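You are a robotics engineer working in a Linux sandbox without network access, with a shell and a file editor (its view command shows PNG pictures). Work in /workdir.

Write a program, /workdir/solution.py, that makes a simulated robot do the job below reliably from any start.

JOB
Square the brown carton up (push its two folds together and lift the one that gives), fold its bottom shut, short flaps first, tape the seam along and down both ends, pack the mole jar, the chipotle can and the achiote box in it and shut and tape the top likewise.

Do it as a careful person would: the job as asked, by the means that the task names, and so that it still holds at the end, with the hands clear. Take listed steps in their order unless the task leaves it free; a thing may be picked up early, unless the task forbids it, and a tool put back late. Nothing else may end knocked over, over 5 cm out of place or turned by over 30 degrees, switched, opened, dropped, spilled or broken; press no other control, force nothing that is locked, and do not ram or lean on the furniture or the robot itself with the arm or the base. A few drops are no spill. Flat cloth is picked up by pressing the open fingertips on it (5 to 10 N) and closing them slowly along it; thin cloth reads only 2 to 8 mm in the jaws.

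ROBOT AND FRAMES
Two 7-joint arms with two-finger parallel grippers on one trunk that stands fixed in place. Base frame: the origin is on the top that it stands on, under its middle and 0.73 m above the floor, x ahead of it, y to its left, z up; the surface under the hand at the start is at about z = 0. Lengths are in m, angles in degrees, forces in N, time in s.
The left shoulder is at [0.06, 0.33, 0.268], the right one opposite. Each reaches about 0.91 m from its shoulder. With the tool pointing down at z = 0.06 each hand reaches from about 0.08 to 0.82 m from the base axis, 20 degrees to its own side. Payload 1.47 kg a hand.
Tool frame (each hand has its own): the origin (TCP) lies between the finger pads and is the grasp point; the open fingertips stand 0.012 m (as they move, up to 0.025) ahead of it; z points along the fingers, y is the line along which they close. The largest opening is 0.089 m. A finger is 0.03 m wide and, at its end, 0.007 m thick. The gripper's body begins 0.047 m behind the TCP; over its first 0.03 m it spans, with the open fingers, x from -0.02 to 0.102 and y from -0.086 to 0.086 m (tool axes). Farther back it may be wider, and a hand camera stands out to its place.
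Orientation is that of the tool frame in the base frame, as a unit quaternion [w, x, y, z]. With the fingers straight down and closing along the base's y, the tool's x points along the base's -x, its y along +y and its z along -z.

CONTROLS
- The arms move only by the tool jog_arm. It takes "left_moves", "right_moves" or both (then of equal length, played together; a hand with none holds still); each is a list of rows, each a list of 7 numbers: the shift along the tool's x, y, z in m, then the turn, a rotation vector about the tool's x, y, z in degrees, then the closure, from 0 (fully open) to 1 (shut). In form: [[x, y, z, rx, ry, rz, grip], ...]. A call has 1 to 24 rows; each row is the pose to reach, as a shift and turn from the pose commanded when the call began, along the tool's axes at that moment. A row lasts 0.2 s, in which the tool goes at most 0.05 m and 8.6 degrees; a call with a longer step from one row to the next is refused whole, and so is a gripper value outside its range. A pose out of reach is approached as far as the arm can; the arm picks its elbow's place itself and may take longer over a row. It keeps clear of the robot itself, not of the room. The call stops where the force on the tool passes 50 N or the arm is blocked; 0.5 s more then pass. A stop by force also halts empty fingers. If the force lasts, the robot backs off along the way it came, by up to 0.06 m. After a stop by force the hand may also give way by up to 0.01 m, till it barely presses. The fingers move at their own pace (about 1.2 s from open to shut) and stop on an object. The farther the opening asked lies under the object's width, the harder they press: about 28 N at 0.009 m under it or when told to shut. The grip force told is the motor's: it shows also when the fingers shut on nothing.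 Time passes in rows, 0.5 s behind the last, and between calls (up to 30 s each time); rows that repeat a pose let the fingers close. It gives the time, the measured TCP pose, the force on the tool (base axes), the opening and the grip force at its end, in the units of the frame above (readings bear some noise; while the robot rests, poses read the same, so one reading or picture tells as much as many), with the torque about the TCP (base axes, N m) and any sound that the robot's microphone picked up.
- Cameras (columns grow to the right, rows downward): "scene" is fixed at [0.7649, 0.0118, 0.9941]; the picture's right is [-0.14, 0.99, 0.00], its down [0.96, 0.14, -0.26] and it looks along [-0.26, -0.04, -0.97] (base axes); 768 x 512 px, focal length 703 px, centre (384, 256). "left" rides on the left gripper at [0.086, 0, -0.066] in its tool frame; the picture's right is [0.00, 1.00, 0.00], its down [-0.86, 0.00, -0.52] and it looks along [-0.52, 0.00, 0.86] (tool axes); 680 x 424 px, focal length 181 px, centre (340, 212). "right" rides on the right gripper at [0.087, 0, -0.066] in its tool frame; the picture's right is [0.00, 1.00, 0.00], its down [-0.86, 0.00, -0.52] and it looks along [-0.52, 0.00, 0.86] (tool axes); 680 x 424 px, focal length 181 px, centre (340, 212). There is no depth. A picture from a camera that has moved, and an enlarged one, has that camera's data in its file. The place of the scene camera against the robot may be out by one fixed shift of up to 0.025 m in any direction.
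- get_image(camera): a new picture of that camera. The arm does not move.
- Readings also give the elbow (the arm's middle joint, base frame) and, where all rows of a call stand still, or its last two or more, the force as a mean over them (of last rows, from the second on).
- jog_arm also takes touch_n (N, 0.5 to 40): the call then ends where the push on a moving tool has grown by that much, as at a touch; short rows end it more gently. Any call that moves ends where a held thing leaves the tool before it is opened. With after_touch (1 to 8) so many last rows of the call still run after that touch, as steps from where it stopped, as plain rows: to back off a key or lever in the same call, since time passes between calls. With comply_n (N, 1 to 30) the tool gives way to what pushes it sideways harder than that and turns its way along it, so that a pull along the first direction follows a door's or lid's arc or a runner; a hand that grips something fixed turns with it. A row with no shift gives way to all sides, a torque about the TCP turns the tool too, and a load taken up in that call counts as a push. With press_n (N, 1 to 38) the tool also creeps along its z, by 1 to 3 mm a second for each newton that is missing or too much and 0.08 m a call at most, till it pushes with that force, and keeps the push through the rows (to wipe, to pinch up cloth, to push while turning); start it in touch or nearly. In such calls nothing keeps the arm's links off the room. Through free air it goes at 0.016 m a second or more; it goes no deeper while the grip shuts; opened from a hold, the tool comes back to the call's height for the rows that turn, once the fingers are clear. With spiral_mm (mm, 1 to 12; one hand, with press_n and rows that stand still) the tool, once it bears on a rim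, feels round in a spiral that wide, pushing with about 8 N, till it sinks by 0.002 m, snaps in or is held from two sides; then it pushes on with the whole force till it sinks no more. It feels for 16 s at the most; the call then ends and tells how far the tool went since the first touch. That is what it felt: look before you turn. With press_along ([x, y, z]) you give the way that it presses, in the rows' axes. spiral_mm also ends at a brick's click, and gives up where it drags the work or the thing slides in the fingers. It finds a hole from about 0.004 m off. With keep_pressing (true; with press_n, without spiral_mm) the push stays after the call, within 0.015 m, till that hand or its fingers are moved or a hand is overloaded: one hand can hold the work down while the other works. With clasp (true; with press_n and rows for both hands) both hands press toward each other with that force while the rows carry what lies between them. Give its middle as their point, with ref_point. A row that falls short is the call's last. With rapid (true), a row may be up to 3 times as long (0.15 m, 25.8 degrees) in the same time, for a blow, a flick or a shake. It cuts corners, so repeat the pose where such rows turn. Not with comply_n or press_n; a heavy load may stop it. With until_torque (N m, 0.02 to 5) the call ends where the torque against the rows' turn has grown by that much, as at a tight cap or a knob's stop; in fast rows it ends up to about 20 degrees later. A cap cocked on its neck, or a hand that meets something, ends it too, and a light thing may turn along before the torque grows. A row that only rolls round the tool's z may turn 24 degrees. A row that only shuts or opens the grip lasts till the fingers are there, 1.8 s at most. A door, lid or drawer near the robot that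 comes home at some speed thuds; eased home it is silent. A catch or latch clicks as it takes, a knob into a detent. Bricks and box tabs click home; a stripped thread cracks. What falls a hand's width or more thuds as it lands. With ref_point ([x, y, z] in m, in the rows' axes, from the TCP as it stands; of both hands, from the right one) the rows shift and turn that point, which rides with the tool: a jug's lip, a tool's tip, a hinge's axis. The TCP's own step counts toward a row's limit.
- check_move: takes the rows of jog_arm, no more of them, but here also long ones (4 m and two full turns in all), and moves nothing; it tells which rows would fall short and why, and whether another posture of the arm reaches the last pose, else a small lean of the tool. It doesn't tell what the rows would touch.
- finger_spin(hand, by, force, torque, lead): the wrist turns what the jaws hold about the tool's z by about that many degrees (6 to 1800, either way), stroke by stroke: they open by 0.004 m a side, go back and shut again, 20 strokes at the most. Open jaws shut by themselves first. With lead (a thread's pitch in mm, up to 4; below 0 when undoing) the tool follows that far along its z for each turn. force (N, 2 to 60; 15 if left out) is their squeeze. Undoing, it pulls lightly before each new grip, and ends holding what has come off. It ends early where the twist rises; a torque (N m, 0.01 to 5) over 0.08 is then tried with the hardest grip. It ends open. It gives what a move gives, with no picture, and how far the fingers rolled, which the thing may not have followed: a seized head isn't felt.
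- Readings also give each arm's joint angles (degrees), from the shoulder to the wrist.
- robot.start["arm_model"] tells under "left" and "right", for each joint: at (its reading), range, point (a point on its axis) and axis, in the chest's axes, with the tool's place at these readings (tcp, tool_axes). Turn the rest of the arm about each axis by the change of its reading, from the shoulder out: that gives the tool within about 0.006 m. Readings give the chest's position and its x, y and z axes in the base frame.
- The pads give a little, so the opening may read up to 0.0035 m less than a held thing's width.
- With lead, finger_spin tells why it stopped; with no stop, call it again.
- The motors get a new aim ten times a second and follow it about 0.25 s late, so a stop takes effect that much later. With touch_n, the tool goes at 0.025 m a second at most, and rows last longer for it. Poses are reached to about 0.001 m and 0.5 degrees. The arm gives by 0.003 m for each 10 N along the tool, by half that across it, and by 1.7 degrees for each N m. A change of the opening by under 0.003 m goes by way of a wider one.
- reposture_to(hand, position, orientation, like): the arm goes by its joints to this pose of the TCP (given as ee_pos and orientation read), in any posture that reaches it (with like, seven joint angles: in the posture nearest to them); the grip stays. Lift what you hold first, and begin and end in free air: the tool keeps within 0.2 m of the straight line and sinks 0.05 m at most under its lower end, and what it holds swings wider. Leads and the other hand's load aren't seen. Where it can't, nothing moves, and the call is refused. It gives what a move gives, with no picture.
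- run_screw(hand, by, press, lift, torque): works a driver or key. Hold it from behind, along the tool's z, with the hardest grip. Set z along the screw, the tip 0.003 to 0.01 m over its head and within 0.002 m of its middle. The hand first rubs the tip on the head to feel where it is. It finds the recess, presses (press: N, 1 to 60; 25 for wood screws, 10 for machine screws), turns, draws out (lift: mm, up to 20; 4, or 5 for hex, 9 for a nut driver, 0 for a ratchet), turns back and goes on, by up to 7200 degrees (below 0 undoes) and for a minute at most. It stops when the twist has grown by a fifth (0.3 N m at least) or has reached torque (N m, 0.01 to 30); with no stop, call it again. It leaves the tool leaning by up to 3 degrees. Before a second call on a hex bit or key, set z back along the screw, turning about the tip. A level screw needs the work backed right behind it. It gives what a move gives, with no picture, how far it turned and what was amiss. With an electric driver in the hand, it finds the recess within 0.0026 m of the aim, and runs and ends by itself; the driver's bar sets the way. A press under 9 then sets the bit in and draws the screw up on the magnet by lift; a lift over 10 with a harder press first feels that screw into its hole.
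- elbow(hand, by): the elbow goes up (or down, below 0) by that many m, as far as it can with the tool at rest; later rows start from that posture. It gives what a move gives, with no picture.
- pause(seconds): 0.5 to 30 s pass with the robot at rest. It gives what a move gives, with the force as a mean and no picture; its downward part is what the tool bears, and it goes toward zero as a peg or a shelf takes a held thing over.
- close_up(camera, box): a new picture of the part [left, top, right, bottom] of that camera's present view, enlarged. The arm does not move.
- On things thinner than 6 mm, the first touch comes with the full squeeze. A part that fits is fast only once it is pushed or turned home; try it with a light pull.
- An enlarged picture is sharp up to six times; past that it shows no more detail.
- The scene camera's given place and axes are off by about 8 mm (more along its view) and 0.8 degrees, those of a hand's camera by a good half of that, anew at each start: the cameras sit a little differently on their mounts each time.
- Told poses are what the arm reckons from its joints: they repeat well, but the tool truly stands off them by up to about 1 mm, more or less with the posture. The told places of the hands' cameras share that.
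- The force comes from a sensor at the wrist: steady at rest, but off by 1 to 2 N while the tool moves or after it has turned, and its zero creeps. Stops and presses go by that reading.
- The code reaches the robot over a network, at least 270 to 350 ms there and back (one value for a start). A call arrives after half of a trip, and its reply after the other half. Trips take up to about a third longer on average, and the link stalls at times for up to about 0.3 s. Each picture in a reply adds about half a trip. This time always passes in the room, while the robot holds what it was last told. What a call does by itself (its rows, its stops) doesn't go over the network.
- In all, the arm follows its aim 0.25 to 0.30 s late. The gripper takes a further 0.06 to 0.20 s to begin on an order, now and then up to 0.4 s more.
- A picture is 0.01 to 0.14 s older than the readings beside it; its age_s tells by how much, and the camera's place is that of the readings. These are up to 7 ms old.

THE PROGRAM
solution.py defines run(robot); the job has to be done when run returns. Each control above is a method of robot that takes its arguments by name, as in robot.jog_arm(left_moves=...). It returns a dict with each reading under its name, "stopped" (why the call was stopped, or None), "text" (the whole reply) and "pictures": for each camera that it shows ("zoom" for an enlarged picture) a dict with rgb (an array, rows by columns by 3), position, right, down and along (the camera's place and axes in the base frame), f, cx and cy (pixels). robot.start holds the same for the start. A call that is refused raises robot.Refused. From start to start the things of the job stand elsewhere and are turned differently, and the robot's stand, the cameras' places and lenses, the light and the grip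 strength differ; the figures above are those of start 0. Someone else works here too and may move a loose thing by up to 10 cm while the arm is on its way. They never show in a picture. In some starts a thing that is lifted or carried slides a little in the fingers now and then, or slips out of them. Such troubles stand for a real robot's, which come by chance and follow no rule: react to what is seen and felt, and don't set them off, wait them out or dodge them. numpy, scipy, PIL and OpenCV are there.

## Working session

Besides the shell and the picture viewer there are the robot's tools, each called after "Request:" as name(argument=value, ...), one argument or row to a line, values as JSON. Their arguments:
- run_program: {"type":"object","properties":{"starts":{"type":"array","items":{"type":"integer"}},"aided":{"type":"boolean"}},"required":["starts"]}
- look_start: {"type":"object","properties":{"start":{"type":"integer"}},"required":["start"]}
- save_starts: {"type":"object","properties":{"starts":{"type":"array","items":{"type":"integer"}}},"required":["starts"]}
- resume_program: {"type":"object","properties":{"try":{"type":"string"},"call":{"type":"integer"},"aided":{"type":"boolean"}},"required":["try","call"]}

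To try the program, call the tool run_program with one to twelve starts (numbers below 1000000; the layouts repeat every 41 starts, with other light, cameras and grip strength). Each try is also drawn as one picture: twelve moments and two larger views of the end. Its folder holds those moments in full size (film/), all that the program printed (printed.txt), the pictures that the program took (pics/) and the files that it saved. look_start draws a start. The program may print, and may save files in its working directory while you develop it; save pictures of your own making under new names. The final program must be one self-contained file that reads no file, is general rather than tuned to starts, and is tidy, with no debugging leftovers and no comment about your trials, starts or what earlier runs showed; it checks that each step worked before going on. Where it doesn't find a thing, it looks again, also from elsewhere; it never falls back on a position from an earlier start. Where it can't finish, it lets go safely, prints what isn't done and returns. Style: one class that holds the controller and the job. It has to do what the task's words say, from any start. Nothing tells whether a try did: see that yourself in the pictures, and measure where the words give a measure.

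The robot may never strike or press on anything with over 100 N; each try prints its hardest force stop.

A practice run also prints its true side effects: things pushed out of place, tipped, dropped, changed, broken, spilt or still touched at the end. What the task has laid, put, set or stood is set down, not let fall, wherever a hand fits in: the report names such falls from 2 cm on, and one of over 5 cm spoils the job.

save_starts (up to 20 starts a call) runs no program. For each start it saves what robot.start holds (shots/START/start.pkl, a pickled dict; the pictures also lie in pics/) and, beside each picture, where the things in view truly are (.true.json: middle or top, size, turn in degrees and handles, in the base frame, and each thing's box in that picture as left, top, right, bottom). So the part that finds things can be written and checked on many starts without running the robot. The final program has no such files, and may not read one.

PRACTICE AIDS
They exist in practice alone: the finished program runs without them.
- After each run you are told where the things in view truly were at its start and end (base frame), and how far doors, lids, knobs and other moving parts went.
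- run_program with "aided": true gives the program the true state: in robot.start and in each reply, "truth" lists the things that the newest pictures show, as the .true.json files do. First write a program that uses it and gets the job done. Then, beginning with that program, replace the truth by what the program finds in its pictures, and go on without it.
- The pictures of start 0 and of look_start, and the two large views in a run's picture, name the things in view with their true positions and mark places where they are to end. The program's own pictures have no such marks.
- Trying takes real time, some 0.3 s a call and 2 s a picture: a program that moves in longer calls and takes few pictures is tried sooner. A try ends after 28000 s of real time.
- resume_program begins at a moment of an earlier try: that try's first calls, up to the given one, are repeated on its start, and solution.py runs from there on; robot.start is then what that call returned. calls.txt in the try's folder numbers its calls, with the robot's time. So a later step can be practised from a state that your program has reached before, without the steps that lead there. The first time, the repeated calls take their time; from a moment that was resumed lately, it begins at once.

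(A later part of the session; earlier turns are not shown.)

```bash
cd /workdir; cut -c1-170 runs/069_start4240/out.txt | head -64; echo; grep -E "halt|route" runs/069_start{4199,4117}/out.txt | cut -c15-190 | head -8; echo; sed -n '/== 6/,$p' runs/069_start4154/out.txt | cut -c1-150 | tail -n 22; grep -E "TROUBLE|Error" /tmp/dry_all.txt | cut -c1-300; grep -c cpu /tmp/dry_all.txt
```

```text
== 0 find the things call 0 t=0
 see carton 0.444 0.249 155 q0.92 
 see leaflet 0.260 0.107 47 q0.23 
 see carton 0.449 0.245 156 q0.88 err 2 -4 0.3
 see carton 0.448 0.250 156 q-2.87 err 1 1 0.1
 see leaflet 0.263 0.109 46 q0.20 
 see gun 0.746 0.108 232 q0.79 err -1 0 2.0
 see box 0.170 0.468 144 q0.86 err -1 4 -1.0
 see can 0.232 0.541 213 q0.67 err 0 4 0.0
 see jar 0.292 0.614 254 q0.53 err 0 3 0.0
 see tray 0.233 0.539 231 q0.46 
== 1 square the carton call 10 t=17
room 0.018863221873577182
drag [ 0.     0.015 -8.   ] 0.01447620373601269
 see carton 0.446 0.249 156 q0.97 err -1 1 -0.1
 see carton 0.438 0.251 148 q0.93 err -0 1 0.7
reach 0.33 left leaflet gap 0.033 ball 1 slack 11 haste 10 [ 42. -34. -60. 170. 136. -18. -98.]
reach -9.0 right no posture
Trying to square the carton: the right arm has no room to work.
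TROUBLE 31 raise_walls>approach>reach
 see carton 0.436 0.253 147 86.0 q0.88 
room 0.018863221873577182
drag [0. 0. 0.] 0.010863221873577182
 see carton 0.437 0.251 147 q0.97 err -1 1 0.5
 see carton 0.435 0.250 143 q0.92 err 0 3 -0.2
reach -9.0 right no posture
Trying to square the carton: the right arm has no room to work.
TROUBLE 53 raise_walls>approach>reach
 see carton 0.432 0.253 142 86.0 q0.88 
room 0.00886322187357718
drag [0. 0. 0.] 0.010863221873577182
 see carton 0.435 0.250 143 q0.97 err -0 3 -0.5
 see carton 0.431 0.250 138 q0.92 err 1 3 -0.1
 see carton 0.432 0.248 138 q0.95 err 0 0 0.1
  pushed 6.5  F [-21.8  20.3   1.9] [ 22.3 -19.4   0.2]
  up 87.3  F [-0.8  1.7  2.2] [ 1.8 -2.9  1.9]
  press 90.9  F [-2.   1.   9.7] [ 1.7 -3.   1.9]
halt in row 6 (left hand): the held thing left the tool; the commanded pose is now the measured o
  bent 26.3  F [-0.   0.1  0.4] [-0.1 -0.4  0. ]
  back 26.3  F [0.  0.3 0. ] [-0.1 -0.5 -0.4]
 see carton 0.431 0.294 105 59.0 q0.85 err -2 3 0.7
Trying to square the carton: the carton does not stay square.
TROUBLE 104 
 see carton 0.431 0.294 105 58.0 q0.86 err -2 3 0.7
 see carton 0.433 0.293 105 60.0 q0.89 err -1 2 0.7
  up 27.2  F [ 0.1  0.  -0.2] [0.6 0.3 0.8]
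  press 27.2  F [ 0.2 -0.2 -0.1] [0.9 0.7 0.4]
  bent 27.2  F [ 0.1 -0.2 -0.1] [0.4 0.8 0.1]
  back 27.2  F [-0.2 -0.1 -0.3] [0.5 0.4 0.3]
 see carton 0.429 0.307 104 61.0 q0.86 err 1 1 -0.3
Trying to square the carton: the carton does not stay square.
TROUBLE 132 
 see carton 0.429 0.307 104 60.0 q0.86 err 1 1 -0.3
place 0.39 [  0.43    0.303 105.   ]
reach 0.33 left leaflet gap 0.098 ball 0 slack 11 haste 4 [  84.  -59.  -79.  102.  143.  -84. -157.]
 see carton 0.428 0.309 104 60.0 q0.91 err -1 4 0.0
  up 28.0  F [ 0.2 -0.1  0.3] [0.3 0.2 1.4]
  press 28.0  F [0.  0.  0.4] [0.  1.  2.1]
  bent 26.5  F [ 0.  -0.1  0. ] [0.  0.4 0.1]
  back 26.5  F [-0.1 -0.3 -0.1] [0.3 0.1 0.4]
 see carton 0.412 0.364 104 62.0 q0.84 err -1 1 -1.1
Trying to square the carton: the carton does not stay square.
TROUBLE 160 
Not done: square the carton; stand it bottom up; set the carton straight to shut its bottom; fold the short bottom flaps; fold the long bottom flaps; tape the first half 

4199/out.txt:halt in row 16 (left hand): the force on the tool passed its limit at 69 N (the readings are from
4199/out.txt:halt in row 4 (left hand): the force on the tool passed its limit at 73 N (the readings are from 
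4199/out.txt:halt in row 21 (left hand): the force on the tool passed its limit at 61 N (the readings are from
4199/out.txt:halt in row 4 (left hand): the force on the tool passed its limit at 77 N (the readings are from 
4117/out.txt:route [-87. -15.  -1. 121.  -0.  74.  92.] [ 69.   0. -48. 115.   0.  65.  21.] [0.045 0.062] 123 122
4117/out.txt:TROUBLE 2 stand_back>reach>route>route>route>route
4117/out.txt:route [-87. -15.  -1. 121.  -0.  74.  92.] [ 58. -34. -35. 127. -34.  60.  35.] [0.045 0.053] 154 114
4117/out.txt:TROUBLE 6 stand_back>reach>route>route>route>route

 see gun 0.761 -0.330 26 q-0.11 err -5 -6 10.2
 see gun 0.769 -0.337 222 q0.52 err 3 -13 25.8
 see gun 0.768 -0.326 197 q0.55 err 2 -2 0.6
 see gun 0.761 -0.323 369 q0.33 err -5 1 -7.1
reach -9.0 right no posture
Trying to tape the first half of the bottom seam: the right arm has no room to work.
TROUBLE 205 return_gun>right_the_gun>approach>reach
 see gun 0.760 -0.330 385 q-0.15 err -6 -6 9.3
 see gun 0.766 -0.336 217 q0.53 err 0 -12 20.5
 see gun 0.767 -0.325 197 q0.58 err 1 -1 1.0
 see gun 0.761 -0.323 9 q0.32 err -5 1 -7.0
reach -9.0 right no posture
Trying to tape the first half of the bottom seam: the right arm has no room to work.
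TROUBLE 215 return_gun>right_the_gun>approach>reach
 see gun 0.761 -0.329 24 q-0.20 err -5 -5 8.2
 see gun 0.765 -0.334 212 q0.51 err -1 -10 15.6
 see gun 0.766 -0.324 -163 q0.57 err 0 -0 0.9
 see gun 0.760 -0.323 9 q0.33 err -6 1 -7.0
reach -9.0 right no posture
Trying to tape the first half of the bottom seam: the right arm has no room to work.
TROUBLE 225 return_gun>right_the_gun>approach>reach
Not done: tape the first half of the bottom seam; turn the carton round; tape the second half of the bottom seam; lay it on its side; stand it upright
   [18] reach -0.21 left leaflet gap 0.068 ball 14 slack -2 haste 20 [31 67 -2 28 17 90 74]; TROUBLE the left arm has no room to work ['turn_round', 'set_for_tape', 'swivel', 'carry', 'approach'] (0.48 -0.12 102) <10>
39
```

```bash
cd /workdir && grep -n "LEAST_QUALITY" src/b_sight.py; python3 - <<'E'
import glob,re,numpy as np
good=[];bad=[]
for f in glob.glob('runs/06[4-9]_*/out.txt'):
    L=open(f).read().splitlines(); i=0
    while i<len(L):
        m=re.match(r' see gun .* q(-?[\d.]+)(?: err (\S+) (\S+) (\S+))?',L[i])
        if m:
            q=float(m[1]); 
            if q<0.62: bad.append((q,f[5:18],L[i][9:]))
            else: good.append(q)
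            if q<=0.3: i+=2
        i+=1
print(len(good),np.percentile(good,[0,5,50])); [print(b) for b in sorted(bad)[::-1][:14]]
E
sed -n '/pushed/,$p' runs/069_start4199/out.txt | cut -c1-150 | head -14; grep -hE "bent|  press" runs/069_start4{143,171,167,145,158,281}/out.txt | cut -c1-100; sed -n '/== 18/,/== 19/p' runs/069_start4171/out.txt | cut -c1-150; grep -h "bear" runs/069_*/out.txt | tr '\n' ' '
```

```text
77:LEAST_QUALITY = {"carton": 0.55, "tape gun": 0.3, "leaflet": 0.08, "tray": 0.06}
177 [0.62  0.648 0.77 ]
(0.61, '069_start4143', '0.648 -0.438 183 q0.61 err -1 -3 0.8')
(0.61, '066_start13/o', '0.709 -0.563 79 q0.61 err 0 2 0.3')
(0.58, '064_start6042', '0.649 -0.446 166 q0.58 ')
(0.57, '064_start6042', '0.645 -0.441 168 q0.57 ')
(0.57, '064_start6042', '0.644 -0.440 169 q0.57 ')
(0.57, '064_start4795', '0.581 -0.364 177 q0.57 ')
(0.54, '069_start4143', '0.714 -0.267 203 q0.54 err -1 -2 0.3')
(0.54, '067_start4115', '0.611 -0.437 87 q0.54 err 3 1 0.8')
(0.51, '069_start4145', '0.674 -0.247 212 q0.51 err 0 -2 0.2')
(0.45, '069_start4143', '0.679 -0.342 167 q0.45 ')
(0.33, '069_start4154', '0.761 -0.323 369 q0.33 err -5 1 -7.1')
(0.33, '069_start4154', '0.760 -0.323 9 q0.33 err -6 1 -7.0')
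(0.32, '069_start4154', '0.761 -0.323 9 q0.32 err -5 1 -7.0')
(0.23, '067_start4115', '0.540 -0.446 304 q0.23 err -7 12 7.8')
  pushed 6.7  F [-20.   20.6   1.9] [ 20.6 -20.2   0.1]
  up 90.1  F [-0.8  1.4  3. ] [ 0.8 -2.4 -1.4]
  press 92.8  F [-2.   0.3 11. ] [ 0.7 -1.1 -1.7]
halt in row 16 (left hand): the force on the tool passed its limit at 69 N (the readings are from
  bent 135.0  F [-0.7 -0.6  4.9] [-0.   0.3  0.1]
halt in row 4 (left hand): the force on the tool passed its limit at 73 N (the readings are from 
  back 135.0  F [-0.9  0.   4.7] [-0.1  0.2  0.1]
 see carton 0.469 0.231 116 -20.0 q0.92 err -1 1 1.0
Trying to square the carton: the carton does not stay square.
TROUBLE 107 
 see carton 0.457 0.256 114 -4.0 q0.92 err -1 1 -1.2
reach 0.3 left leaflet gap 0.098 ball 0 slack 10 haste 5 [ 105.  -66.  -84.   98.  136.  -85. -161.]
reach -0.37 right carton gap -0.013 ball 17 slack 58 haste 5 [26. 33. 13. 88. 22. 56. 91.]
Trying to square the carton: the right arm has no room to work.
  press 91.0  F [-1.4  1.3  7.1] [-0.3 -1.6  0.1]
  bent 135.1  F [-4.1  9.8 40.6] [-0.1  0.   0.3]
  press 91.2  F [-1.8  0.8  4.9] [ 0.5 -0.4 -0.8]
  bent 135.0  F [-2.9  5.4 22.3] [-0.   0.2 -0.2]
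  press 92.0  F [-1.8  1.4  8.2] [ 0.2 -1.2 -1.6]
  bent 135.1  F [-3.5  8.6 28.9] [-0.1  0.2 -0. ]
  press 93.3  F [-1.3  0.9  4.6] [-0.3 -1.6 -1.3]
  bent 135.1  F [-4.2  7.9 28.3] [-0.2  0.1 -0.2]
  press 91.5  F [-1.8  2.2 10.7] [-0.7 -0.7 -2.4]
  bent 135.0  F [-0.8  1.4  5.8] [-0.7  1.1 -0.2]
  press 92.8  F [-2.2  0.3 10.2] [ 0.3 -1.8 -2.1]
  bent 135.0  F [-0.7  1.6  6.3] [-0.  -0.4 -0.2]
  press 89.7  F [-1.1  0.   6.9] [ 0.3 -0.9 -0.4]
  bent 135.0  F [-0.2 -0.1  5.8] [ 0.1 -0.2 -0. ]
  press 91.1  F [-1.8 -0.7  8.5] [ 1.7 -0.4  3.2]
  bent 135.0  F [-0.2 -1.3  4.9] [ 0.3  0.  -0.1]
== 18 turn the carton round call 630 t=1235
stop -1.29 [  0.688  -0.181 -60.865] [   0.64    -0.062 -135.   ]
reach 0.38 left leaflet gap 0.024 ball 14 slack 16 haste 19 [ 75.  46. -42. 102.   6.  16. 159.]
reach -0.96 right leaflet gap -0.043 ball 13 slack 48 haste 13 [-9. 43. -0. 78. 43. 52. 23.]
Trying to turn the carton round: the right arm has no room to work.
TROUBLE 630 set_for_tape>swivel>carry>approach>reach
stop -0.43 [  0.688  -0.181 -60.865] [   0.659   -0.168 -135.   ]
reach 0.0 left leaflet gap 0.032 ball 14 slack 3 haste 17 [  9.  74.  41.  33. -11.  57.  60.]
reach -0.37 right leaflet gap -0.014 ball 13 slack 4 haste 18 [-14.  66.  24.  34.  -3.  83.  56.]
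Trying to turn the carton round: the right arm has no room to work.
TROUBLE 630 set_for_tape>swivel>carry>approach>reach
stop 0.01 [  0.688  -0.181 -60.865] [   0.678   -0.059 -135.   ]
reach 0.37 left leaflet gap 0.024 ball 14 slack 15 haste 18 [-4. 68. 41. 45. -6. 56. 51.]
reach 0.02 right leaflet gap 0.007 ball 14 slack 3 haste 21 [-9. 64.  7. 33. 12. 84. 52.]
 see carton 0.689 -0.180 -62 q0.89 err 1 -1 -0.4
clasp 11.5
  carried 10.6 88.1 Bt=90 Ft=90 Lt=90 Rt=90 F [ 8.7  6.2 -1.3] [-7.4 -8.4  6. ]
stop 0.06 [   0.678   -0.059 -135.   ] [   0.678   -0.059 -225.   ]
reach 0.14 left leaflet gap 0.012 ball 14 slack 7 haste 22 [ 85.  46. -53. 110.  11.  21. 168.]
reach 0.15 right leaflet gap 0.012 ball 14 slack 7 haste 21 [ 56.  10. -36. 131. -16.  18. 168.]
 see carton 0.678 -0.058 -135 q0.88 err -0 -0 0.5
clasp 11.5
  carried 10.5 88.1 Bb=90 Bt=90 Ft=90 Lt=90 Rt=90 F [ 6.8  6.7 -0.3] [-7.1 -9.   7.1]
 see carton 0.679 -0.058 -225 q0.89 err 1 -1 -0.1
clasp 11.3
  carried 9.8 88.1 Bt=90 Ft=90 Lt=90 Rt=90 F [-6.3  8.4  3.8] [ 4.3 -8.2  0.2]
== 19 tape the second half of the top seam call 688 t=1367
bear [-1.13  0.61 10.83] bear [-1.6  1.5 12.6] bear [-0.91  0.34 12.22] bear [-2.09  0.66  9.35] bear [-2.2  2.7 12.7] bear [-2.51  2.57 13.05] bear [-0.93  0.55 11.1 ] bear [-1.33 -0.66 14.26] bear [-1.1  3.  10.6] bear [-1.05  0.66 10.73] bear [-2.1  3.2 12.3] bear [-0.56  0.44 11.24] bear [-1.6  0.6 10.3] bear [-2.3   2.48 10.61] bear [-3.7  3.2 11.6] bear [-0.82  1.85  9.09] bear [-0.79  1.34 14.12] bear [-0.22 -0.03  8.4 ] bear [-0.9  1.   9.5] bear [-1.85  1.02 11.46] bear [-2.2  2.  10.1] bear [-0.96 -0.14 11.63] bear [-0.8  0.6 11.5] bear [-2.16  3.4  12.24] bear [-1.1  2.8 12.7] bear [0.33 0.36 7.51] bear [-0.39 -0.37 12.98] bear [-0.6  0.   7.1] bear [-0.48  0.78  7.85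] bear [-1.5  1.5  8.5] 
```

```bash
cd /workdir && cat src/d_find.py
```

```text
    # ------------------------------------------------------------- finding

    def views(self, pictures):
        balls = [np.concatenate(part) for part in zip(*(self.standing(h) for h in HANDS))]
        return [View(picture, self.cameras[name], *balls) for name, picture in pictures.items()]

    def look(self, cameras=("scene", "left", "right")):
        return self.views({name: self.robot.get_image(camera=name)["pictures"][name] for name in cameras})

    def size(self):
        return np.ptp(SHAPES[self.form][0][0].reshape(-1, 3), axis=0)

    def outline(self, name):
        """Prisms that hold a thing."""
        if name == "tape gun":
            parts = slab(0.14, 0.03, 0, 0.048), slab(0.106, 0.12, 0, 0.058, HUB - 0.007 * Y), slab(0.08, 0.07, 0, 0.056, (0.21, -0.012, 0))
            return [as_it_lies(part, self.lie) for part in parts]
        if name == "leaflet":
            return [slab(0.01, 0.42, 0, 0.3) @ LEAFLET_LEAN.T]
        if name in GOODS:
            return [slab(*GOODS[name][:2], 0, GOODS[name][2] + CARD)]
        if name == "carton" and self.form == "open":
            return SHAPES["open"][0][0]
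        length, width, height = (0.3, 0.15, 0.014) if name == "tray" else self.size()
        return [slab(length, width, 0, height)]

    def note(self, name, pose):
        """Records where a thing is, also as an obstacle."""
        self.pose[name], self.things[name] = np.array(pose, float), []
        for prism in self.outline(name):
            corners = placed(prism, pose)
            R = frame(placed(prism[1, 0], pose[:3]) - placed(prism[0, 0], pose[:3]), corners[0, 0] - corners[0, 1])
            self.things[name].append(block(corners.mean((0, 1)), R, np.ptp(corners.reshape(-1, 3) @ R, axis=0)))

    def hide(self, views, name):
        for view in views:
            for prism in self.outline(name):
                view.hide(placed(prism * (1.03, 1.03, 1), self.pose[name]))

    def spy(self, views, name, *ranges):
        """Looks for a thing in the views and records it. Tells whether it is there."""
        found = []
        for form in {"carton": [self.form], "tape gun": LIES}.get(name, [name]):
            pose = search(views, SHAPES[form], *ranges)
            self.report(name, pose, quality(views, SHAPES[form], pose))  # DEV
            if quality(views, SHAPES[form], pose) > LEAST_QUALITY.get(name if name == "carton" else form, 0.15):
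                found.append((likeness(views, SHAPES[form], pose[None])[0], form, pose))
                if form == name:
                    break
        if not found:
            return False
        _, form, pose = max(found)
        if name == "tape gun":
            self.lie = form
        self.note(name, pose)
        return True

    def spy_near(self, views, name, reach, pose):
        if name == "carton":
            bulk = [block((*pose[:2], self.size()[2] / 2), rot(UP, pose[2]), self.size())]
            for view in views:  # from close by, a flap that stands a little askew would count for too much
                view.trust *= np.clip(gap_to_blocks(view.place[None], 0, bulk) / 0.35, 0.05, 1) ** 2
            slant = [(-30, 90, 15)] if self.form == "lying tube" else []
            return self.spy(views, name, *around(pose, reach, 0.04, 24 if reach < 0.2 else 84, 12), *slant)
        if name == "tape gun":
            hub = search(views, [(drum(0.037, 0.053, 0.055), "some red", 1)], *around(placed(HUB, pose), reach + 0.05, 0.025))
            return self.spy(views, name, *around((*hub[:2], pose[2]), 0.14, 0.02, 180, 10))
        return self.spy(views, name, *around(pose, reach, 0.02, 60 * (name == "achiote box"), 60))

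    def find(self, name, cameras=("scene", "left", "right")):
        """Looks for a thing near its last place and, if it is not there, all round from above."""
        for reach in (0.12, 0.4):
            views = self.look(cameras)
            for other in self.pose if name != "carton" else ():
                if other == "carton" or reach > 0.2 and other not in (name, "tray"):
                    self.hide(views, other)
            if self.spy_near(views, name, reach, self.pose[name]):
                return views
            if reach < 0.2:
                self.stand_back()
                cameras = self.cameras
        raise Trouble(f"the {name} is not to be seen as it should be")

    def near_side(self, hand):
        """How near to the robot a hand can stay, clear of the leaflet."""
        return max(self.arm[hand].points[0, 0] + 0.44, self.pose.get("leaflet", [0.4])[0] + 0.15)

    def stand_back(self):
        """Takes the free hands up to where their cameras overlook the table: after each failure to other places."""
        apart, rise = ((0.24, 0), (0.34, 0.04), (0.16, 0.07))[self.failures % 3]
        height, ahead = (0.24, 0) if self.form == "flat" and not self.failures else (0.33 + rise, 0.5)
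        free = [h for h in HANDS if h not in self.held and not (self.holding_down and h == "left")]
        if free:
            middle = 0.25 * self.facing[1, 0] - 0.08
            self.reach([{h: (vec(self.near_side(h), middle + apart * SIDE[h], height), frame(ahead * X - UP, X), 0.0) for h in free}])

    def fence(self, spare=(-0.01, -0.01)):
        """Keeps the arms from what may stand beside and behind the things on the table, beyond this much room to the right and left."""
        out, aside, _ = self.facing.T
        sides = [middle @ aside + s * np.abs(aside @ R) @ half for name, blocks in self.things.items()
                 if name in ("tape gun", "tray") for middle, R, half in blocks for s in (-1, 1)]
        right, left = self.free = min([self.free[0]] + [y - spare[0] for y in sides]), max([self.free[1]] + [y + spare[1] for y in sides])
        back = min(-0.2, *(arm.points[0] @ out - 0.18 for arm in self.arm.values()))
        self.things["table"] = [block((0.4, 0, -0.05), np.eye(3), (2, 2, 0.1))]
        self.things["room"] = [block(self.facing @ middle, self.facing, size) for middle, size in (
            ((0.3, right - 0.1, 0.5), (2, 0.2, 2)), ((0.3, left + 0.5, 0.07), (1.4, 1, 0.2)), ((0.3, left + 0.56, 0.1), (1.4, 1, 0.28)),
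            ((0, 0, 0.5), (0.08, 0.08, 1)), ((back - 0.1, 0, 0.5), (0.2, 3, 2)))]

    def spy_flat(self, views):
        """Finds the flat carton and learns from it how each camera shows colours."""
        for view in views:
            table = view.sample(mesh((0.3, 0.7, 0.02), (-0.55, 0.4, 0.02), 0))
            if np.isfinite(table).any():
                view.camera.brown[:2] += np.nanpercentile(table, 40, 0)[:2] + (0.19, 0.24)
        if not self.spy(views, "carton", (0.3, 0.8, 0.03), (-0.4, 0.4, 0.03), (6, 180, 12)):
            return False
        for view in views:
            card = view.sample(placed(mesh((-0.17, 0.17, 0.02), (-0.1, 0.1, 0.02), 0.01), self.pose["carton"]))
            if np.isfinite(card).mean() > 0.2:
                view.camera.brown += np.nanmedian(card, 0)
        return True

    def survey(self):
        """Finds everything on the table, from two sides, and calibrates the cameras on the flat carton."""
        board = (0.2, 0.55, 0.03), (-0.3, 0.3, 0.033), (-48, 49, 12)
        pictures = {name: self.robot.get_image(camera=name)["pictures"][name] for name in self.cameras} \
            if self.things else self.robot.start["pictures"]
        first, views = self.views(pictures), self.views(pictures)
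        if self.spy_flat(views):
            self.hide(views, "carton")
        self.spy(views, "leaflet", *board)
        self.fence()
        self.stand_back()
        views = self.look()
        if not self.spy_flat(views):
            raise Trouble("the flat carton is not to be seen")
        pose = calibrate(views + [v for v in first if v.camera.trust == 1], self.pose["carton"])
        # The slot between the upper flaps lies toward the fold that stays on the table.
        slots = [np.nansum([np.nanmean(np.min(view.sample(placed(mesh((s - 0.012, s + 0.0121, 0.002), (-0.095, 0.1, 0.19), 0.012), pose))
                                              .reshape(2, -1, 3)[..., 2], 1)) for view in views])
                 for s in ((SHORT - LONG) / 2, (LONG - SHORT) / 2)]
        self.note("carton", pose + (0, 0, 180 * (slots[1] < slots[0] - 0.3)))
        self.report("carton", self.pose["carton"], slots[0] - slots[1])  # DEV
        self.hide(views, "carton")
        if self.spy(views, "leaflet", *board):
            self.hide(views, "leaflet")
        else:
            raise Trouble("the leaflet is not to be seen")
        goods = list(GOODS)[::1 if self.failures == 2 else -1]
        for name, beside in zip(["tape gun", *goods], [None, None, *goods]):
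            if not (beside and self.spy_near(views, name, 0.16, self.pose[beside]) or self.spy_near(views, name, 0.56, vec(0.45, 0, 180))):
                raise Trouble(f"the {name} is not to be seen")
            self.hide(views, name)
        self.spy(views, "tray", *around(np.median([self.pose[name] for name in GOODS], 0), 0.04, 0.008, 88, 4))
        # The table stands square or cornerwise to the robot: the things on it tell which.
        bearing = heading(sum(self.pose[name] for name in ("carton", "tape gun", "chipotle can")))
        self.facing = rot(UP, 45 * round((bearing + 8) / 45))
        self.table_end = (pose @ self.facing)[0] + 0.04
        self.fence((0.09, 0.02))

    def approach(self, name, way, options=(None,), cameras=("scene", "left", "right")):
        """Brings the hands to the start of way(pose, option) and looks again. Gives the steps and the option that suits."""
        for _ in range(4):
            was = self.pose[name]
            option = self.choose(partial(way, was), options(was) if callable(options) else options,
                                 (name, "table", "tray" * (name in GOODS)), first=2 if name in GOODS else None)[0]
            self.reach(way(was, option))
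            start = dict(self.aim)
            self.find(name, cameras)
            steps = way(self.pose[name], option)
            if all(steps_between(start[h], steps[0][h], 0.03, 12) == 1 and self.aim[h] is start[h] for h in steps[0]):
                self.move(steps[:1])
                return steps, option
        raise Trouble(f"the {name} does not stay in its place")

    def off_leaflet(self, pose, margin=0.015):
        """The carton's pose, moved out as far as it takes to keep its foot off the leaflet."""
        foot, out, _ = axes_of(self.pose["leaflet"])
        short = margin - ((placed(slab(*self.size()[:2], 0, 0), pose) - foot) @ out).min()
        return pose + max(short, 0) * out

    def rim(self, pose):
        """Points round the carton's foot."""
        corners = slab(*self.size()[:2], 0.006, 0)[0]
        return placed(np.concatenate([np.linspace(a, b, 16) for a, b in zip(corners, np.roll(corners, 1, 0))]), pose)

    def crowding(self, pose):
        """By how much the carton would stand too near to other things or too far out."""
        return max((pose @ self.facing)[0] - self.table_end, 0) + sum(
            max(room - gap_to_blocks(self.rim(pose), 0, self.things.get(name, [])), 0)
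            for name, room in (("tape gun", 0.09), ("tray", 0.04), *((name, 0.1) for name in GOODS)))

    def best_place(self, headings, *needs):
        """A pose for the carton in which the hands have room for each (way, options) that is needed, and its mark.

        For taping, its right end should be well back from the table's edge, so that the gun cannot fall to the floor."""
        def cost(pose):
            far = max(norm(pose[:2] - arm.points[0, :2]) for arm in self.arm.values())
            out, aside, turn = pose @ self.facing
            return abs(far - 0.58) + 0.2 * abs(aside) + 3 * self.crowding(pose) + (out + 0.45 * abs(cos(turn))) * (headings is TAPING)

        now, places = self.pose["carton"], []
        for (rank, turn), y, margin in product(enumerate(headings), np.arange(-0.21, 0.1, 0.03), (0.015, 0.04, 0.075, 0.11, 0.15)):
            pose = self.off_leaflet(self.facing @ vec(0.43 + margin, y, now[2] + wrap(turn - now[2], 180)), margin)
            if gap_to_blocks(self.rim(pose), 0, self.blocks(("carton", "table", "leaflet"))) > 0.015:
                places.append((cost(pose) + 0.012 * rank, pose))
        if self.form != "lying tube" and min(abs(wrap(turn - now[2], 180)) for turn in headings) < 6:
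            places.append((cost(now) - 0.07, now))
        places = [pose for _, pose in sorted(places, key=lambda p: p[0])]
        best, choice = -np.inf, None
        for number, pose in enumerate(places if headings is TAPING else places[:9] + places[9::3]):
            self.note("carton", pose)
            mark = self.least_mark([(partial(way, pose), options) for way, options in needs], best)
            if mark > best:
                best, choice = mark, pose
            if best > (0.4 if headings is TAPING else 0.5 if number < 26 else 0.3):
                break
        self.note("carton", now)
        if best < 0.4: print("place", round(best, 2), choice)  # DEV
        return choice.copy(), best
```

```bash
cd /workdir && sed -n 1,330p src/e_job.py
```

```text
    # ------------------------------------------------------------ handling

    def come_down(self, step, newtons=4):
        if not self.move([step], step=0.01, turn=3, touch_n=newtons):
            raise Trouble("a hand has come down on something")

    def squeeze(self):
        """How hard the hands press toward each other."""
        return (self.force("left") - self.force("right")) @ unit(self.aim["left"][0] - self.aim["right"][0]) / 2

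    def take(self, hand, name, way, options=(None,)):
        """Grips a thing and gives the option that suits.

        way(pose, option) gives the grasp and the poses that the arm should be able to go on to."""
        def steps(pose, option):
            path = way(pose, option)
            return [{hand: w} for w in (moved(path[0], 0.09 * UP), *path)]

        (_, low, *_), option = self.approach(name, steps, options, ("scene", hand))
        if not self.move([low], step=0.01, touch_n=4):
            if norm(self.aim[hand][0] - low[hand][0]) > 0.008:
                raise Trouble(f"the fingers do not get round the {name}")
            self.shift(hand, 0.007 * UP)
        self.grip(hand, 1.0)
        if not -0.006 < self.width(hand) - WIDTHS[name] < 0.008:
            self.grip(hand, low[hand][2])
            raise Trouble(f"the fingers have missed the {name}")
        home = self.home.get(name, [self.pose[name]])[0]
        self.home[name] = home, way(home, option)[0]
        self.held[hand] = name
        del self.things[name]
        return option

    def release(self, hand, pose, grip):
        """Lets go of a thing that now has this pose, and lifts the hand off it."""
        name = self.held.pop(hand)
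        self.grip(hand, grip)
        self.shift(hand, 0.1 * UP)
        self.note(name, pose)

    def set_down(self, hand, pose, low):
        """Sets what a hand holds down in a pose, for which the hand's own is low."""
        self.reach([{hand: moved(low, rise * UP, 1.0)} for rise in (0.1, 0)])
        self.go(hand, moved(low, 0.06 * UP, 1.0), step=0.02)
        self.go(hand, moved(low, 0, 1.0), step=0.005, touch_n=8)
        self.release(hand, pose, low[2])

    def put_back(self, hand):
        """Sets what a hand holds down where it was first taken from."""
        name = self.held[hand]
        self.set_down(hand, *self.home[name])
        del self.home[name]

    def slide(self, hand, name, way, options, newtons):
        """Presses a hand's fingertips on a thing and slides it over the table. way(pose, option) gives their first and last pose."""
        def steps(pose, option):
            first, last = way(pose, option)
            return [{hand: w} for w in (moved(first, (0.18 - first[0][2]) * UP), moved(first, 0.01 * UP), last)]

        _, low, end = self.approach(name, steps, options)[0]
        self.come_down(low)
        if not self.press(hand, -UP, newtons, self.force(hand), 0.0005, 0.025):
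            raise Trouble(f"the fingertips have missed the {name}")
        self.go(hand, moved(end[hand], (self.aim[hand][0] - end[hand][0]) * UP), step=0.008, turn=2, touch_n=14)
        self.shift(hand, 0.08 * UP)

    # ------------------------------------------------------------ squaring

    def fold_step(self, pose, angle, gap=0.0, rise=0.0, sink=0.0, seat=0.0):
        """Both hands at the two folds of a carton that lies on a long wall with this pose and stands open by this angle.

        Each has an edge of a fingertip in the groove of its fold, or stands a gap off it.
        rise lifts both hands, sink lowers the one at the upper fold and seat the one on the table."""
        middle, along, _ = axes_of(pose)
        lifter = "left" if along[1] > 0 else "right"
        lean = np.interp(angle, (60, 88), (7, 26))
        low = middle - (LONG / 2 + gap + CARD * sin(angle)) * along + (0.03 * sin(lean) + rise - seat) * UP
        high = middle + (LONG / 2 + SHORT * cos(angle) + gap) * along + (CARD + SHORT * sin(angle) + rise - sink) * UP
        half, tip = fingertip(0.75)
        R = frame(-UP * cos(22) - along * sin(22), np.cross(along, UP) * SIDE[lifter])
        return {lifter: (high - R @ vec(0, -SIDE[lifter] * half, tip), R, 0.75), OTHER[lifter]: poke(low, -along, lean, edge=-0.015)}

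    @staticmethod
    def lower_wall(pose):
        """The pose of the wall on which a flat or half-open carton lies, and how far it stands open."""
        angle = 90 - pose[3] if len(pose) > 3 else 2.0
        return vec(*placed(-SHORT / 2 * cos(angle) * X, pose[:3])[:2], pose[2]), angle

    def make_room(self):
        """Slides the flat carton round if it lies too far askew, and aside if the fingers have no room at its folds."""
        def room(pose):
            step = self.fold_step(*self.lower_wall(pose), gap=0.012)
            return min(gap_to_blocks(self.rim(pose), 0, self.blocks(("carton", "table"))),
                       *(self.hand_gap(h, [step[h]], ("carton", "table")) for h in HANDS))

        def way(pose, goal):
            return [poke(placed(vec(-0.02, 0, 0.014), p), axes_of(p)[2], 0, 0.0) for p in (pose, goal)]

        now = self.pose["carton"]
        askew = wrap(now[2] - 90, 180)
        print("room", room(now))  # DEV
        if abs(askew) > 45:
            now = now + (0, 0, 22 * np.sign(askew) - askew)
        elif room(now) > 0.004:
            return
        changes = [vec(x, y, turn) for x in (-0.04, -0.02, 0, 0.02) for y in np.arange(-0.075, 0.08, 0.015) for turn in range(-16, 17, 8)]
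        goal = now + max(changes, key=lambda c: min(room(now + c), 0.014) - 0.08 * norm(c * (1, 1, 0.004)))
        print("drag", goal - now, room(goal))  # DEV DRY
        self.slide("left" if now[1] > 0.1 else "right", "carton", way, [goal], 7)
        self.note("carton", goal)

    def raising(self, pose, end):
        """Steps that come down at the folds and open the carton till it lies square with the pose end."""
        wall, start = self.lower_wall(pose)
        steps = [self.fold_step(wall, start, 0.012, 0.13), self.fold_step(wall, start, 0.012, 0.002)]
        for share in np.linspace(0.05, 1, 14):
            angle = start + (88 - start) * share
            steps.append(self.fold_step(wall + (end - wall) * share ** 2, angle, np.interp(angle, (8, 45, 88), (-0.014, -0.004, 0.0))))
        return steps

    def raise_walls(self):
        """Pushes the two folds together and lifts the one that gives, till the carton lies square."""
        form, self.form = self.form, "lying tube"
        end = self.best_place(TIPPING, *self.clasp_needs(partial(self.tipping, *self.tips()[0])))[0]
        self.form = form
        self.note("carton", self.pose["carton"])
        steps = self.approach("carton", self.raising, [end])[0]
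        wall, start = self.lower_wall(self.pose["carton"])
        self.move([self.fold_step(wall, start, 0.012, 0.025)])
        self.come_down(steps[1], 5)
        rest, flat = self.squeeze(), start < 10

        def push(way, least, **options):
            if not self.move(way, **options):
                self.move([self.fold_step(wall, start, -0.007), steps[1]], step=0.012)
                raise Trouble("the fold does not give")
            if flat and self.squeeze() - rest < least:
                raise Trouble("a finger has come off its fold")

        push([self.fold_step(wall, start, gap, seat=0.001) for gap in (0.007, -0.007)], 3, step=0.004)
        if flat:
            push([self.fold_step(wall, 7, gap, seat=0.001) for gap in (-0.014, -0.02 - 0.002 * self.failures)], 12, step=0.003)
            self.show("pushed")  # DEV
        del self.things["carton"]
        push(steps[3:9], 2, step=0.012, touch_n=12)
        push(steps[9:], -np.inf, step=0.012)
        self.form = "lying tube"
        self.note("carton", (*end, 0))
        self.show("up")  # DEV

    def crease_folds(self, overbend):
        """Bends the lying carton past square by its upper fold, so that it springs back to square."""
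        wall = self.pose["carton"][:3]
        lifter, stay = self.fold_step(wall, 90)

        def bent(angle):
            return self.fold_step(wall, angle, (CARD - 0.005 * cos(angle)) / sin(angle), sink=np.interp(angle, (90, 125), (0.009, 0.006)))[lifter]

        self.go(lifter, bent(90), step=0.002)
        self.show("press")  # DEV
        out, inward = -axes_of(wall)[1], min(self.near_side(stay) - self.aim[stay][0][0], 0) * X
        if not self.go(stay, poke(self.aim[stay][0] + 0.08 * UP + 0.06 * out + 0.7 * inward, out, 16),
                       poke(self.aim[stay][0] + 0.22 * UP + 0.11 * out + inward, out, 8)):
            raise Trouble("a hand does not get out of the way")
        self.go(lifter, *map(bent, np.linspace(90, overbend, 8)), step=0.012)
        self.call("pause", seconds=10)
        self.show("bent")  # DEV
        self.go(lifter, *map(bent, np.linspace(overbend, 90, 8)), step=0.012)
        self.show("back")  # DEV
        self.shift(lifter, 0.05 * UP + 0.02 * axes_of(wall)[1], step=0.01)

    def square(self):
        if self.failures:
            self.form = "lying tube"
            self.find("carton")
            if self.pose["carton"][3] > 81:
                self.form = "flat"
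                self.note("carton", self.pose["carton"][:3])
        if self.form == "flat":
            self.make_room()
        self.raise_walls()
        self.crease_folds(145 + 2 * self.failures)
        self.find("carton")
        if abs(self.pose["carton"][3]) > 9:
            raise Trouble("the carton does not stay square")

    # ------------------------------------------------- turning with two hands

    @staticmethod
    def clasp_way(course, hand, pose, style):
        """One hand's steps to come down beside the carton, clasp it, take it along a course and let go.

        course(pose) gives its track of (middle, heading, roll), the half of its length and the tool's least lean."""
        track, half, lean = course(pose)

        def step(point, turn, roll, gap, rise=0.0):
            along = rot(UP, turn) @ X
            return {hand: poke(point + SIDE[hand] * (half + gap) * along + rise * UP, SIDE[hand] * along,
                               lean + style[1], 0.5, rot(along, -roll - style[0]), -0.015)}

        return ([step(*track[0], 0.03, 0.05), step(*track[0], 0.016)] + [step(*w, -0.008) for w in track]
                + [step(*track[-1], 0.02), step(*track[-1], 0.035, 0.05)])

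    def clasp_needs(self, course):
        return [(partial(self.clasp_way, course, hand), STYLES) for hand in HANDS]

    def carry(self, course, form, goal):
        """Clasps the carton between both hands and takes it along a course, at whose end it has this form and pose."""
        def way(pose, styles):
            return [{**left, **right} for left, right in zip(*(self.clasp_way(course, h, pose, s) for h, s in zip(HANDS, styles)))]

        def options(pose):
            return [[self.choose(partial(one, pose), styles)[0] for one, styles in self.clasp_needs(course)]]

        steps = self.approach("carton", way, options)[0]
        self.come_down(steps[1])
        rest = self.squeeze()
        try:
            self.move(steps[2:3], step=0.005)
            print("clasp", round(self.squeeze() - rest, 1))  # DEV
            if self.squeeze() - rest < 3:
                raise Trouble("the hands have missed the carton")
            del self.things["carton"]
            there = self.move(steps[3:-3], step=0.02, turn=5)
            if not there and steps_between(self.aim["left"], steps[-3]["left"], 0.02, 5) > 3:
                self.move([{h: moved(self.aim[h], -0.005 * UP) for h in HANDS}], step=0.002)
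                raise Trouble("the carton was stopped on its way")
            self.form = form
            self.note("carton", goal)
            self.move(steps[-3:-2], step=0.002)
            self.show("carried %.1f" % (self.squeeze() - rest))  # DEV
        finally:
            apart = unit((self.aim["left"][0] - self.aim["right"][0]) * (1, 1, 0))
            self.move([{h: moved(self.aim[h], 0.028 * SIDE[h] * apart) for h in HANDS}], step=0.008)
            self.move([{h: moved(self.aim[h], 0.015 * SIDE[h] * apart + 0.05 * UP) for h in HANDS}])

    def tips(self):
        """The three quarter turns: which way round, the carton's half depth and height before, and where it is clasped."""
        return ((np.sign(sin(self.pose["carton"][2])), TUBE, FLANK, (0, 0.006)),
                (-1, FLANK, TALL / 2, (0, 0.035)), (-1, TALL / 2, FLANK, (-0.024, 0)))

    @staticmethod
    def tipping(way_round, depth, height, hold, pose):
        """The course of a quarter turn about the carton's length: its far side goes up if way_round is 1, down if it is -1.

        hold is where the hands clasp its ends: away from the robot and up, from their middle."""
        (middle, along, across), track = axes_of(pose, left=True), []
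        for share, rise in ((0, 0), *((s, 0.008) for s in np.linspace(0, 1, 10)), (1, 0.001)):
            angle = 90 * share * way_round
            point = middle + (height * cos(angle) + depth * abs(sin(angle)) + rise) * UP
            track.append((point + rot(along, -angle) @ (hold[0] * across + hold[1] * UP), heading(along), angle - 45 * way_round))
        return track, END, 29 + abs(sum(pose[3:]))

    def tip_over(self, number, form):
        if self.form != form:
            if number:
                self.set_for(TIPPING, *(need for tip in self.tips()[number:] for need in self.clasp_needs(partial(self.tipping, *tip))))
            self.carry(partial(self.tipping, *self.tips()[number]), form, self.pose["carton"][:3])
        self.upright = number == 2
        self.find("carton")

    def swivel(self, goal):
        """Turns and shifts the carton on the table to this pose, in as many holds as it takes."""
        height, lean = {"tube": (0.15, 28), "low": (0.075, 16), "lying": (0.14, 16), "open": (0.075, 28), "tall": (0.155, 16)}[self.form]

        def course(skew, end, pose):
            track = [(self.off_leaflet(pose + (end - pose) * share, 0.012) if share else pose, rise)
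                     for share, rise in ((0, 0), *((s, 0.005) for s in np.linspace(0, 1, 9)), (1, 0))]
            return [(vec(*p[:2], height + rise), p[2] + skew, 0) for p, rise in track], self.size()[int(abs(wrap(skew, 180)) > 45)] / 2, lean

        if (goal == self.pose["carton"]).all():
            return
        out, aside, _ = goal @ self.facing
        for _ in range(7):
            now = self.pose["carton"]
            lead = np.clip(goal[2] - now[2], -16, 16) / 2
            skew = 90 + wrap(now[2] - 90 + lead, 90) - lead - now[2]  # from the seam to the line between the hands
            last, end, best = abs(goal[2] + skew - 90) < 50, self.off_leaflet(goal), -np.inf
            for y, x in product((0, 0.04, -0.04, 0.08, 0.12), (out, 0.52, out + 0.04, out + 0.09)) if not last else ():
                stop = self.off_leaflet(self.facing @ vec(min(x, max(out, self.table_end)), aside + y, 90 + 45 * np.sign(lead) - skew))
                if best > -np.inf and gap_to_blocks(stop[None] * (1, 1, 0), SWEEP, self.blocks(("carton", "table", "leaflet"))) < 0.01:
                    continue
                onward = stop + (0, 0, np.clip(goal[2] - stop[2], -90, 90))
                holds = (now, partial(course, skew, stop)), (stop, partial(course, skew - 90 * np.sign(lead), onward))
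                mark = self.least_mark([(partial(way, pose), styles) for pose, hold in holds for way, styles in self.clasp_needs(hold)], best)
                if mark > best:
                    best, end = mark, stop
                if best > 0.3:
                    break
            if not last and best < 0.3: print("stop", round(best, 2), now, end)  # DEV DRY
            if last and norm(end[:2] - now[:2]) > 0.15:
                last, end = False, self.off_leaflet((now + end) / 2)
            self.carry(partial(course, skew, end), self.form, end)
            if last:
                return
        raise Trouble("the carton does not turn")

    def set_for(self, headings, *needs):
        """Moves the carton, if need be, to where the hands have room for what is needed."""
        self.swivel(self.best_place(headings, *needs)[0])

    # ------------------------------------------------------------- folding

    def deck(self):
        """The height of the side that is being shut."""
        return LOW if self.upright else TALL

    def short_flap_way(self, start, end, radius, pose, roll):
        middle, along, across = axes_of(pose, left=True)

        def step(angle, off=0.0, rise=0.0):
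            edge, lean = 0.015 if angle > 75 else -0.015, np.interp(angle, (0, 65), (2, 15))
            out = END - CARD / 2 - (radius - edge) * sin(angle) + (CARD / 2 + off) * cos(angle)
            up = self.deck() - 0.006 + (radius - edge) * cos(angle) + (CARD / 2 + off) * sin(angle) + rise
            point = middle + sin(roll) * (0.1 * across + 0.006 * UP) + up * UP
            return {h: poke(point + SIDE[h] * out * along, SIDE[h] * along, lean, 1.0, rot(along, -roll), edge) for h in HANDS}

        return [step(start, 0.022, 0.05), step(start, 0.018), *map(step, np.linspace(start, end, 11)), step(110), step(90), step(80, 0, 0.1)]

    def bend_short_flaps(self, start, end, radius, seconds):
        """Takes both short flaps from one angle to another with the fingertips, holds them there and lets go."""
        steps = self.approach("carton", partial(self.short_flap_way, start, end, radius), (0, 12, 24))[0]
        self.come_down(steps[1], 6)
        bent = self.move(steps[2:-3], step=0.006, touch_n=14)
        self.call("pause", seconds=seconds if bent else 0.5)
        pushes = {h: self.force(h) for h in HANDS}
        self.show("shorts")  # DEV
        if not bent:
            raise Trouble("something is in the way of a short flap")
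```

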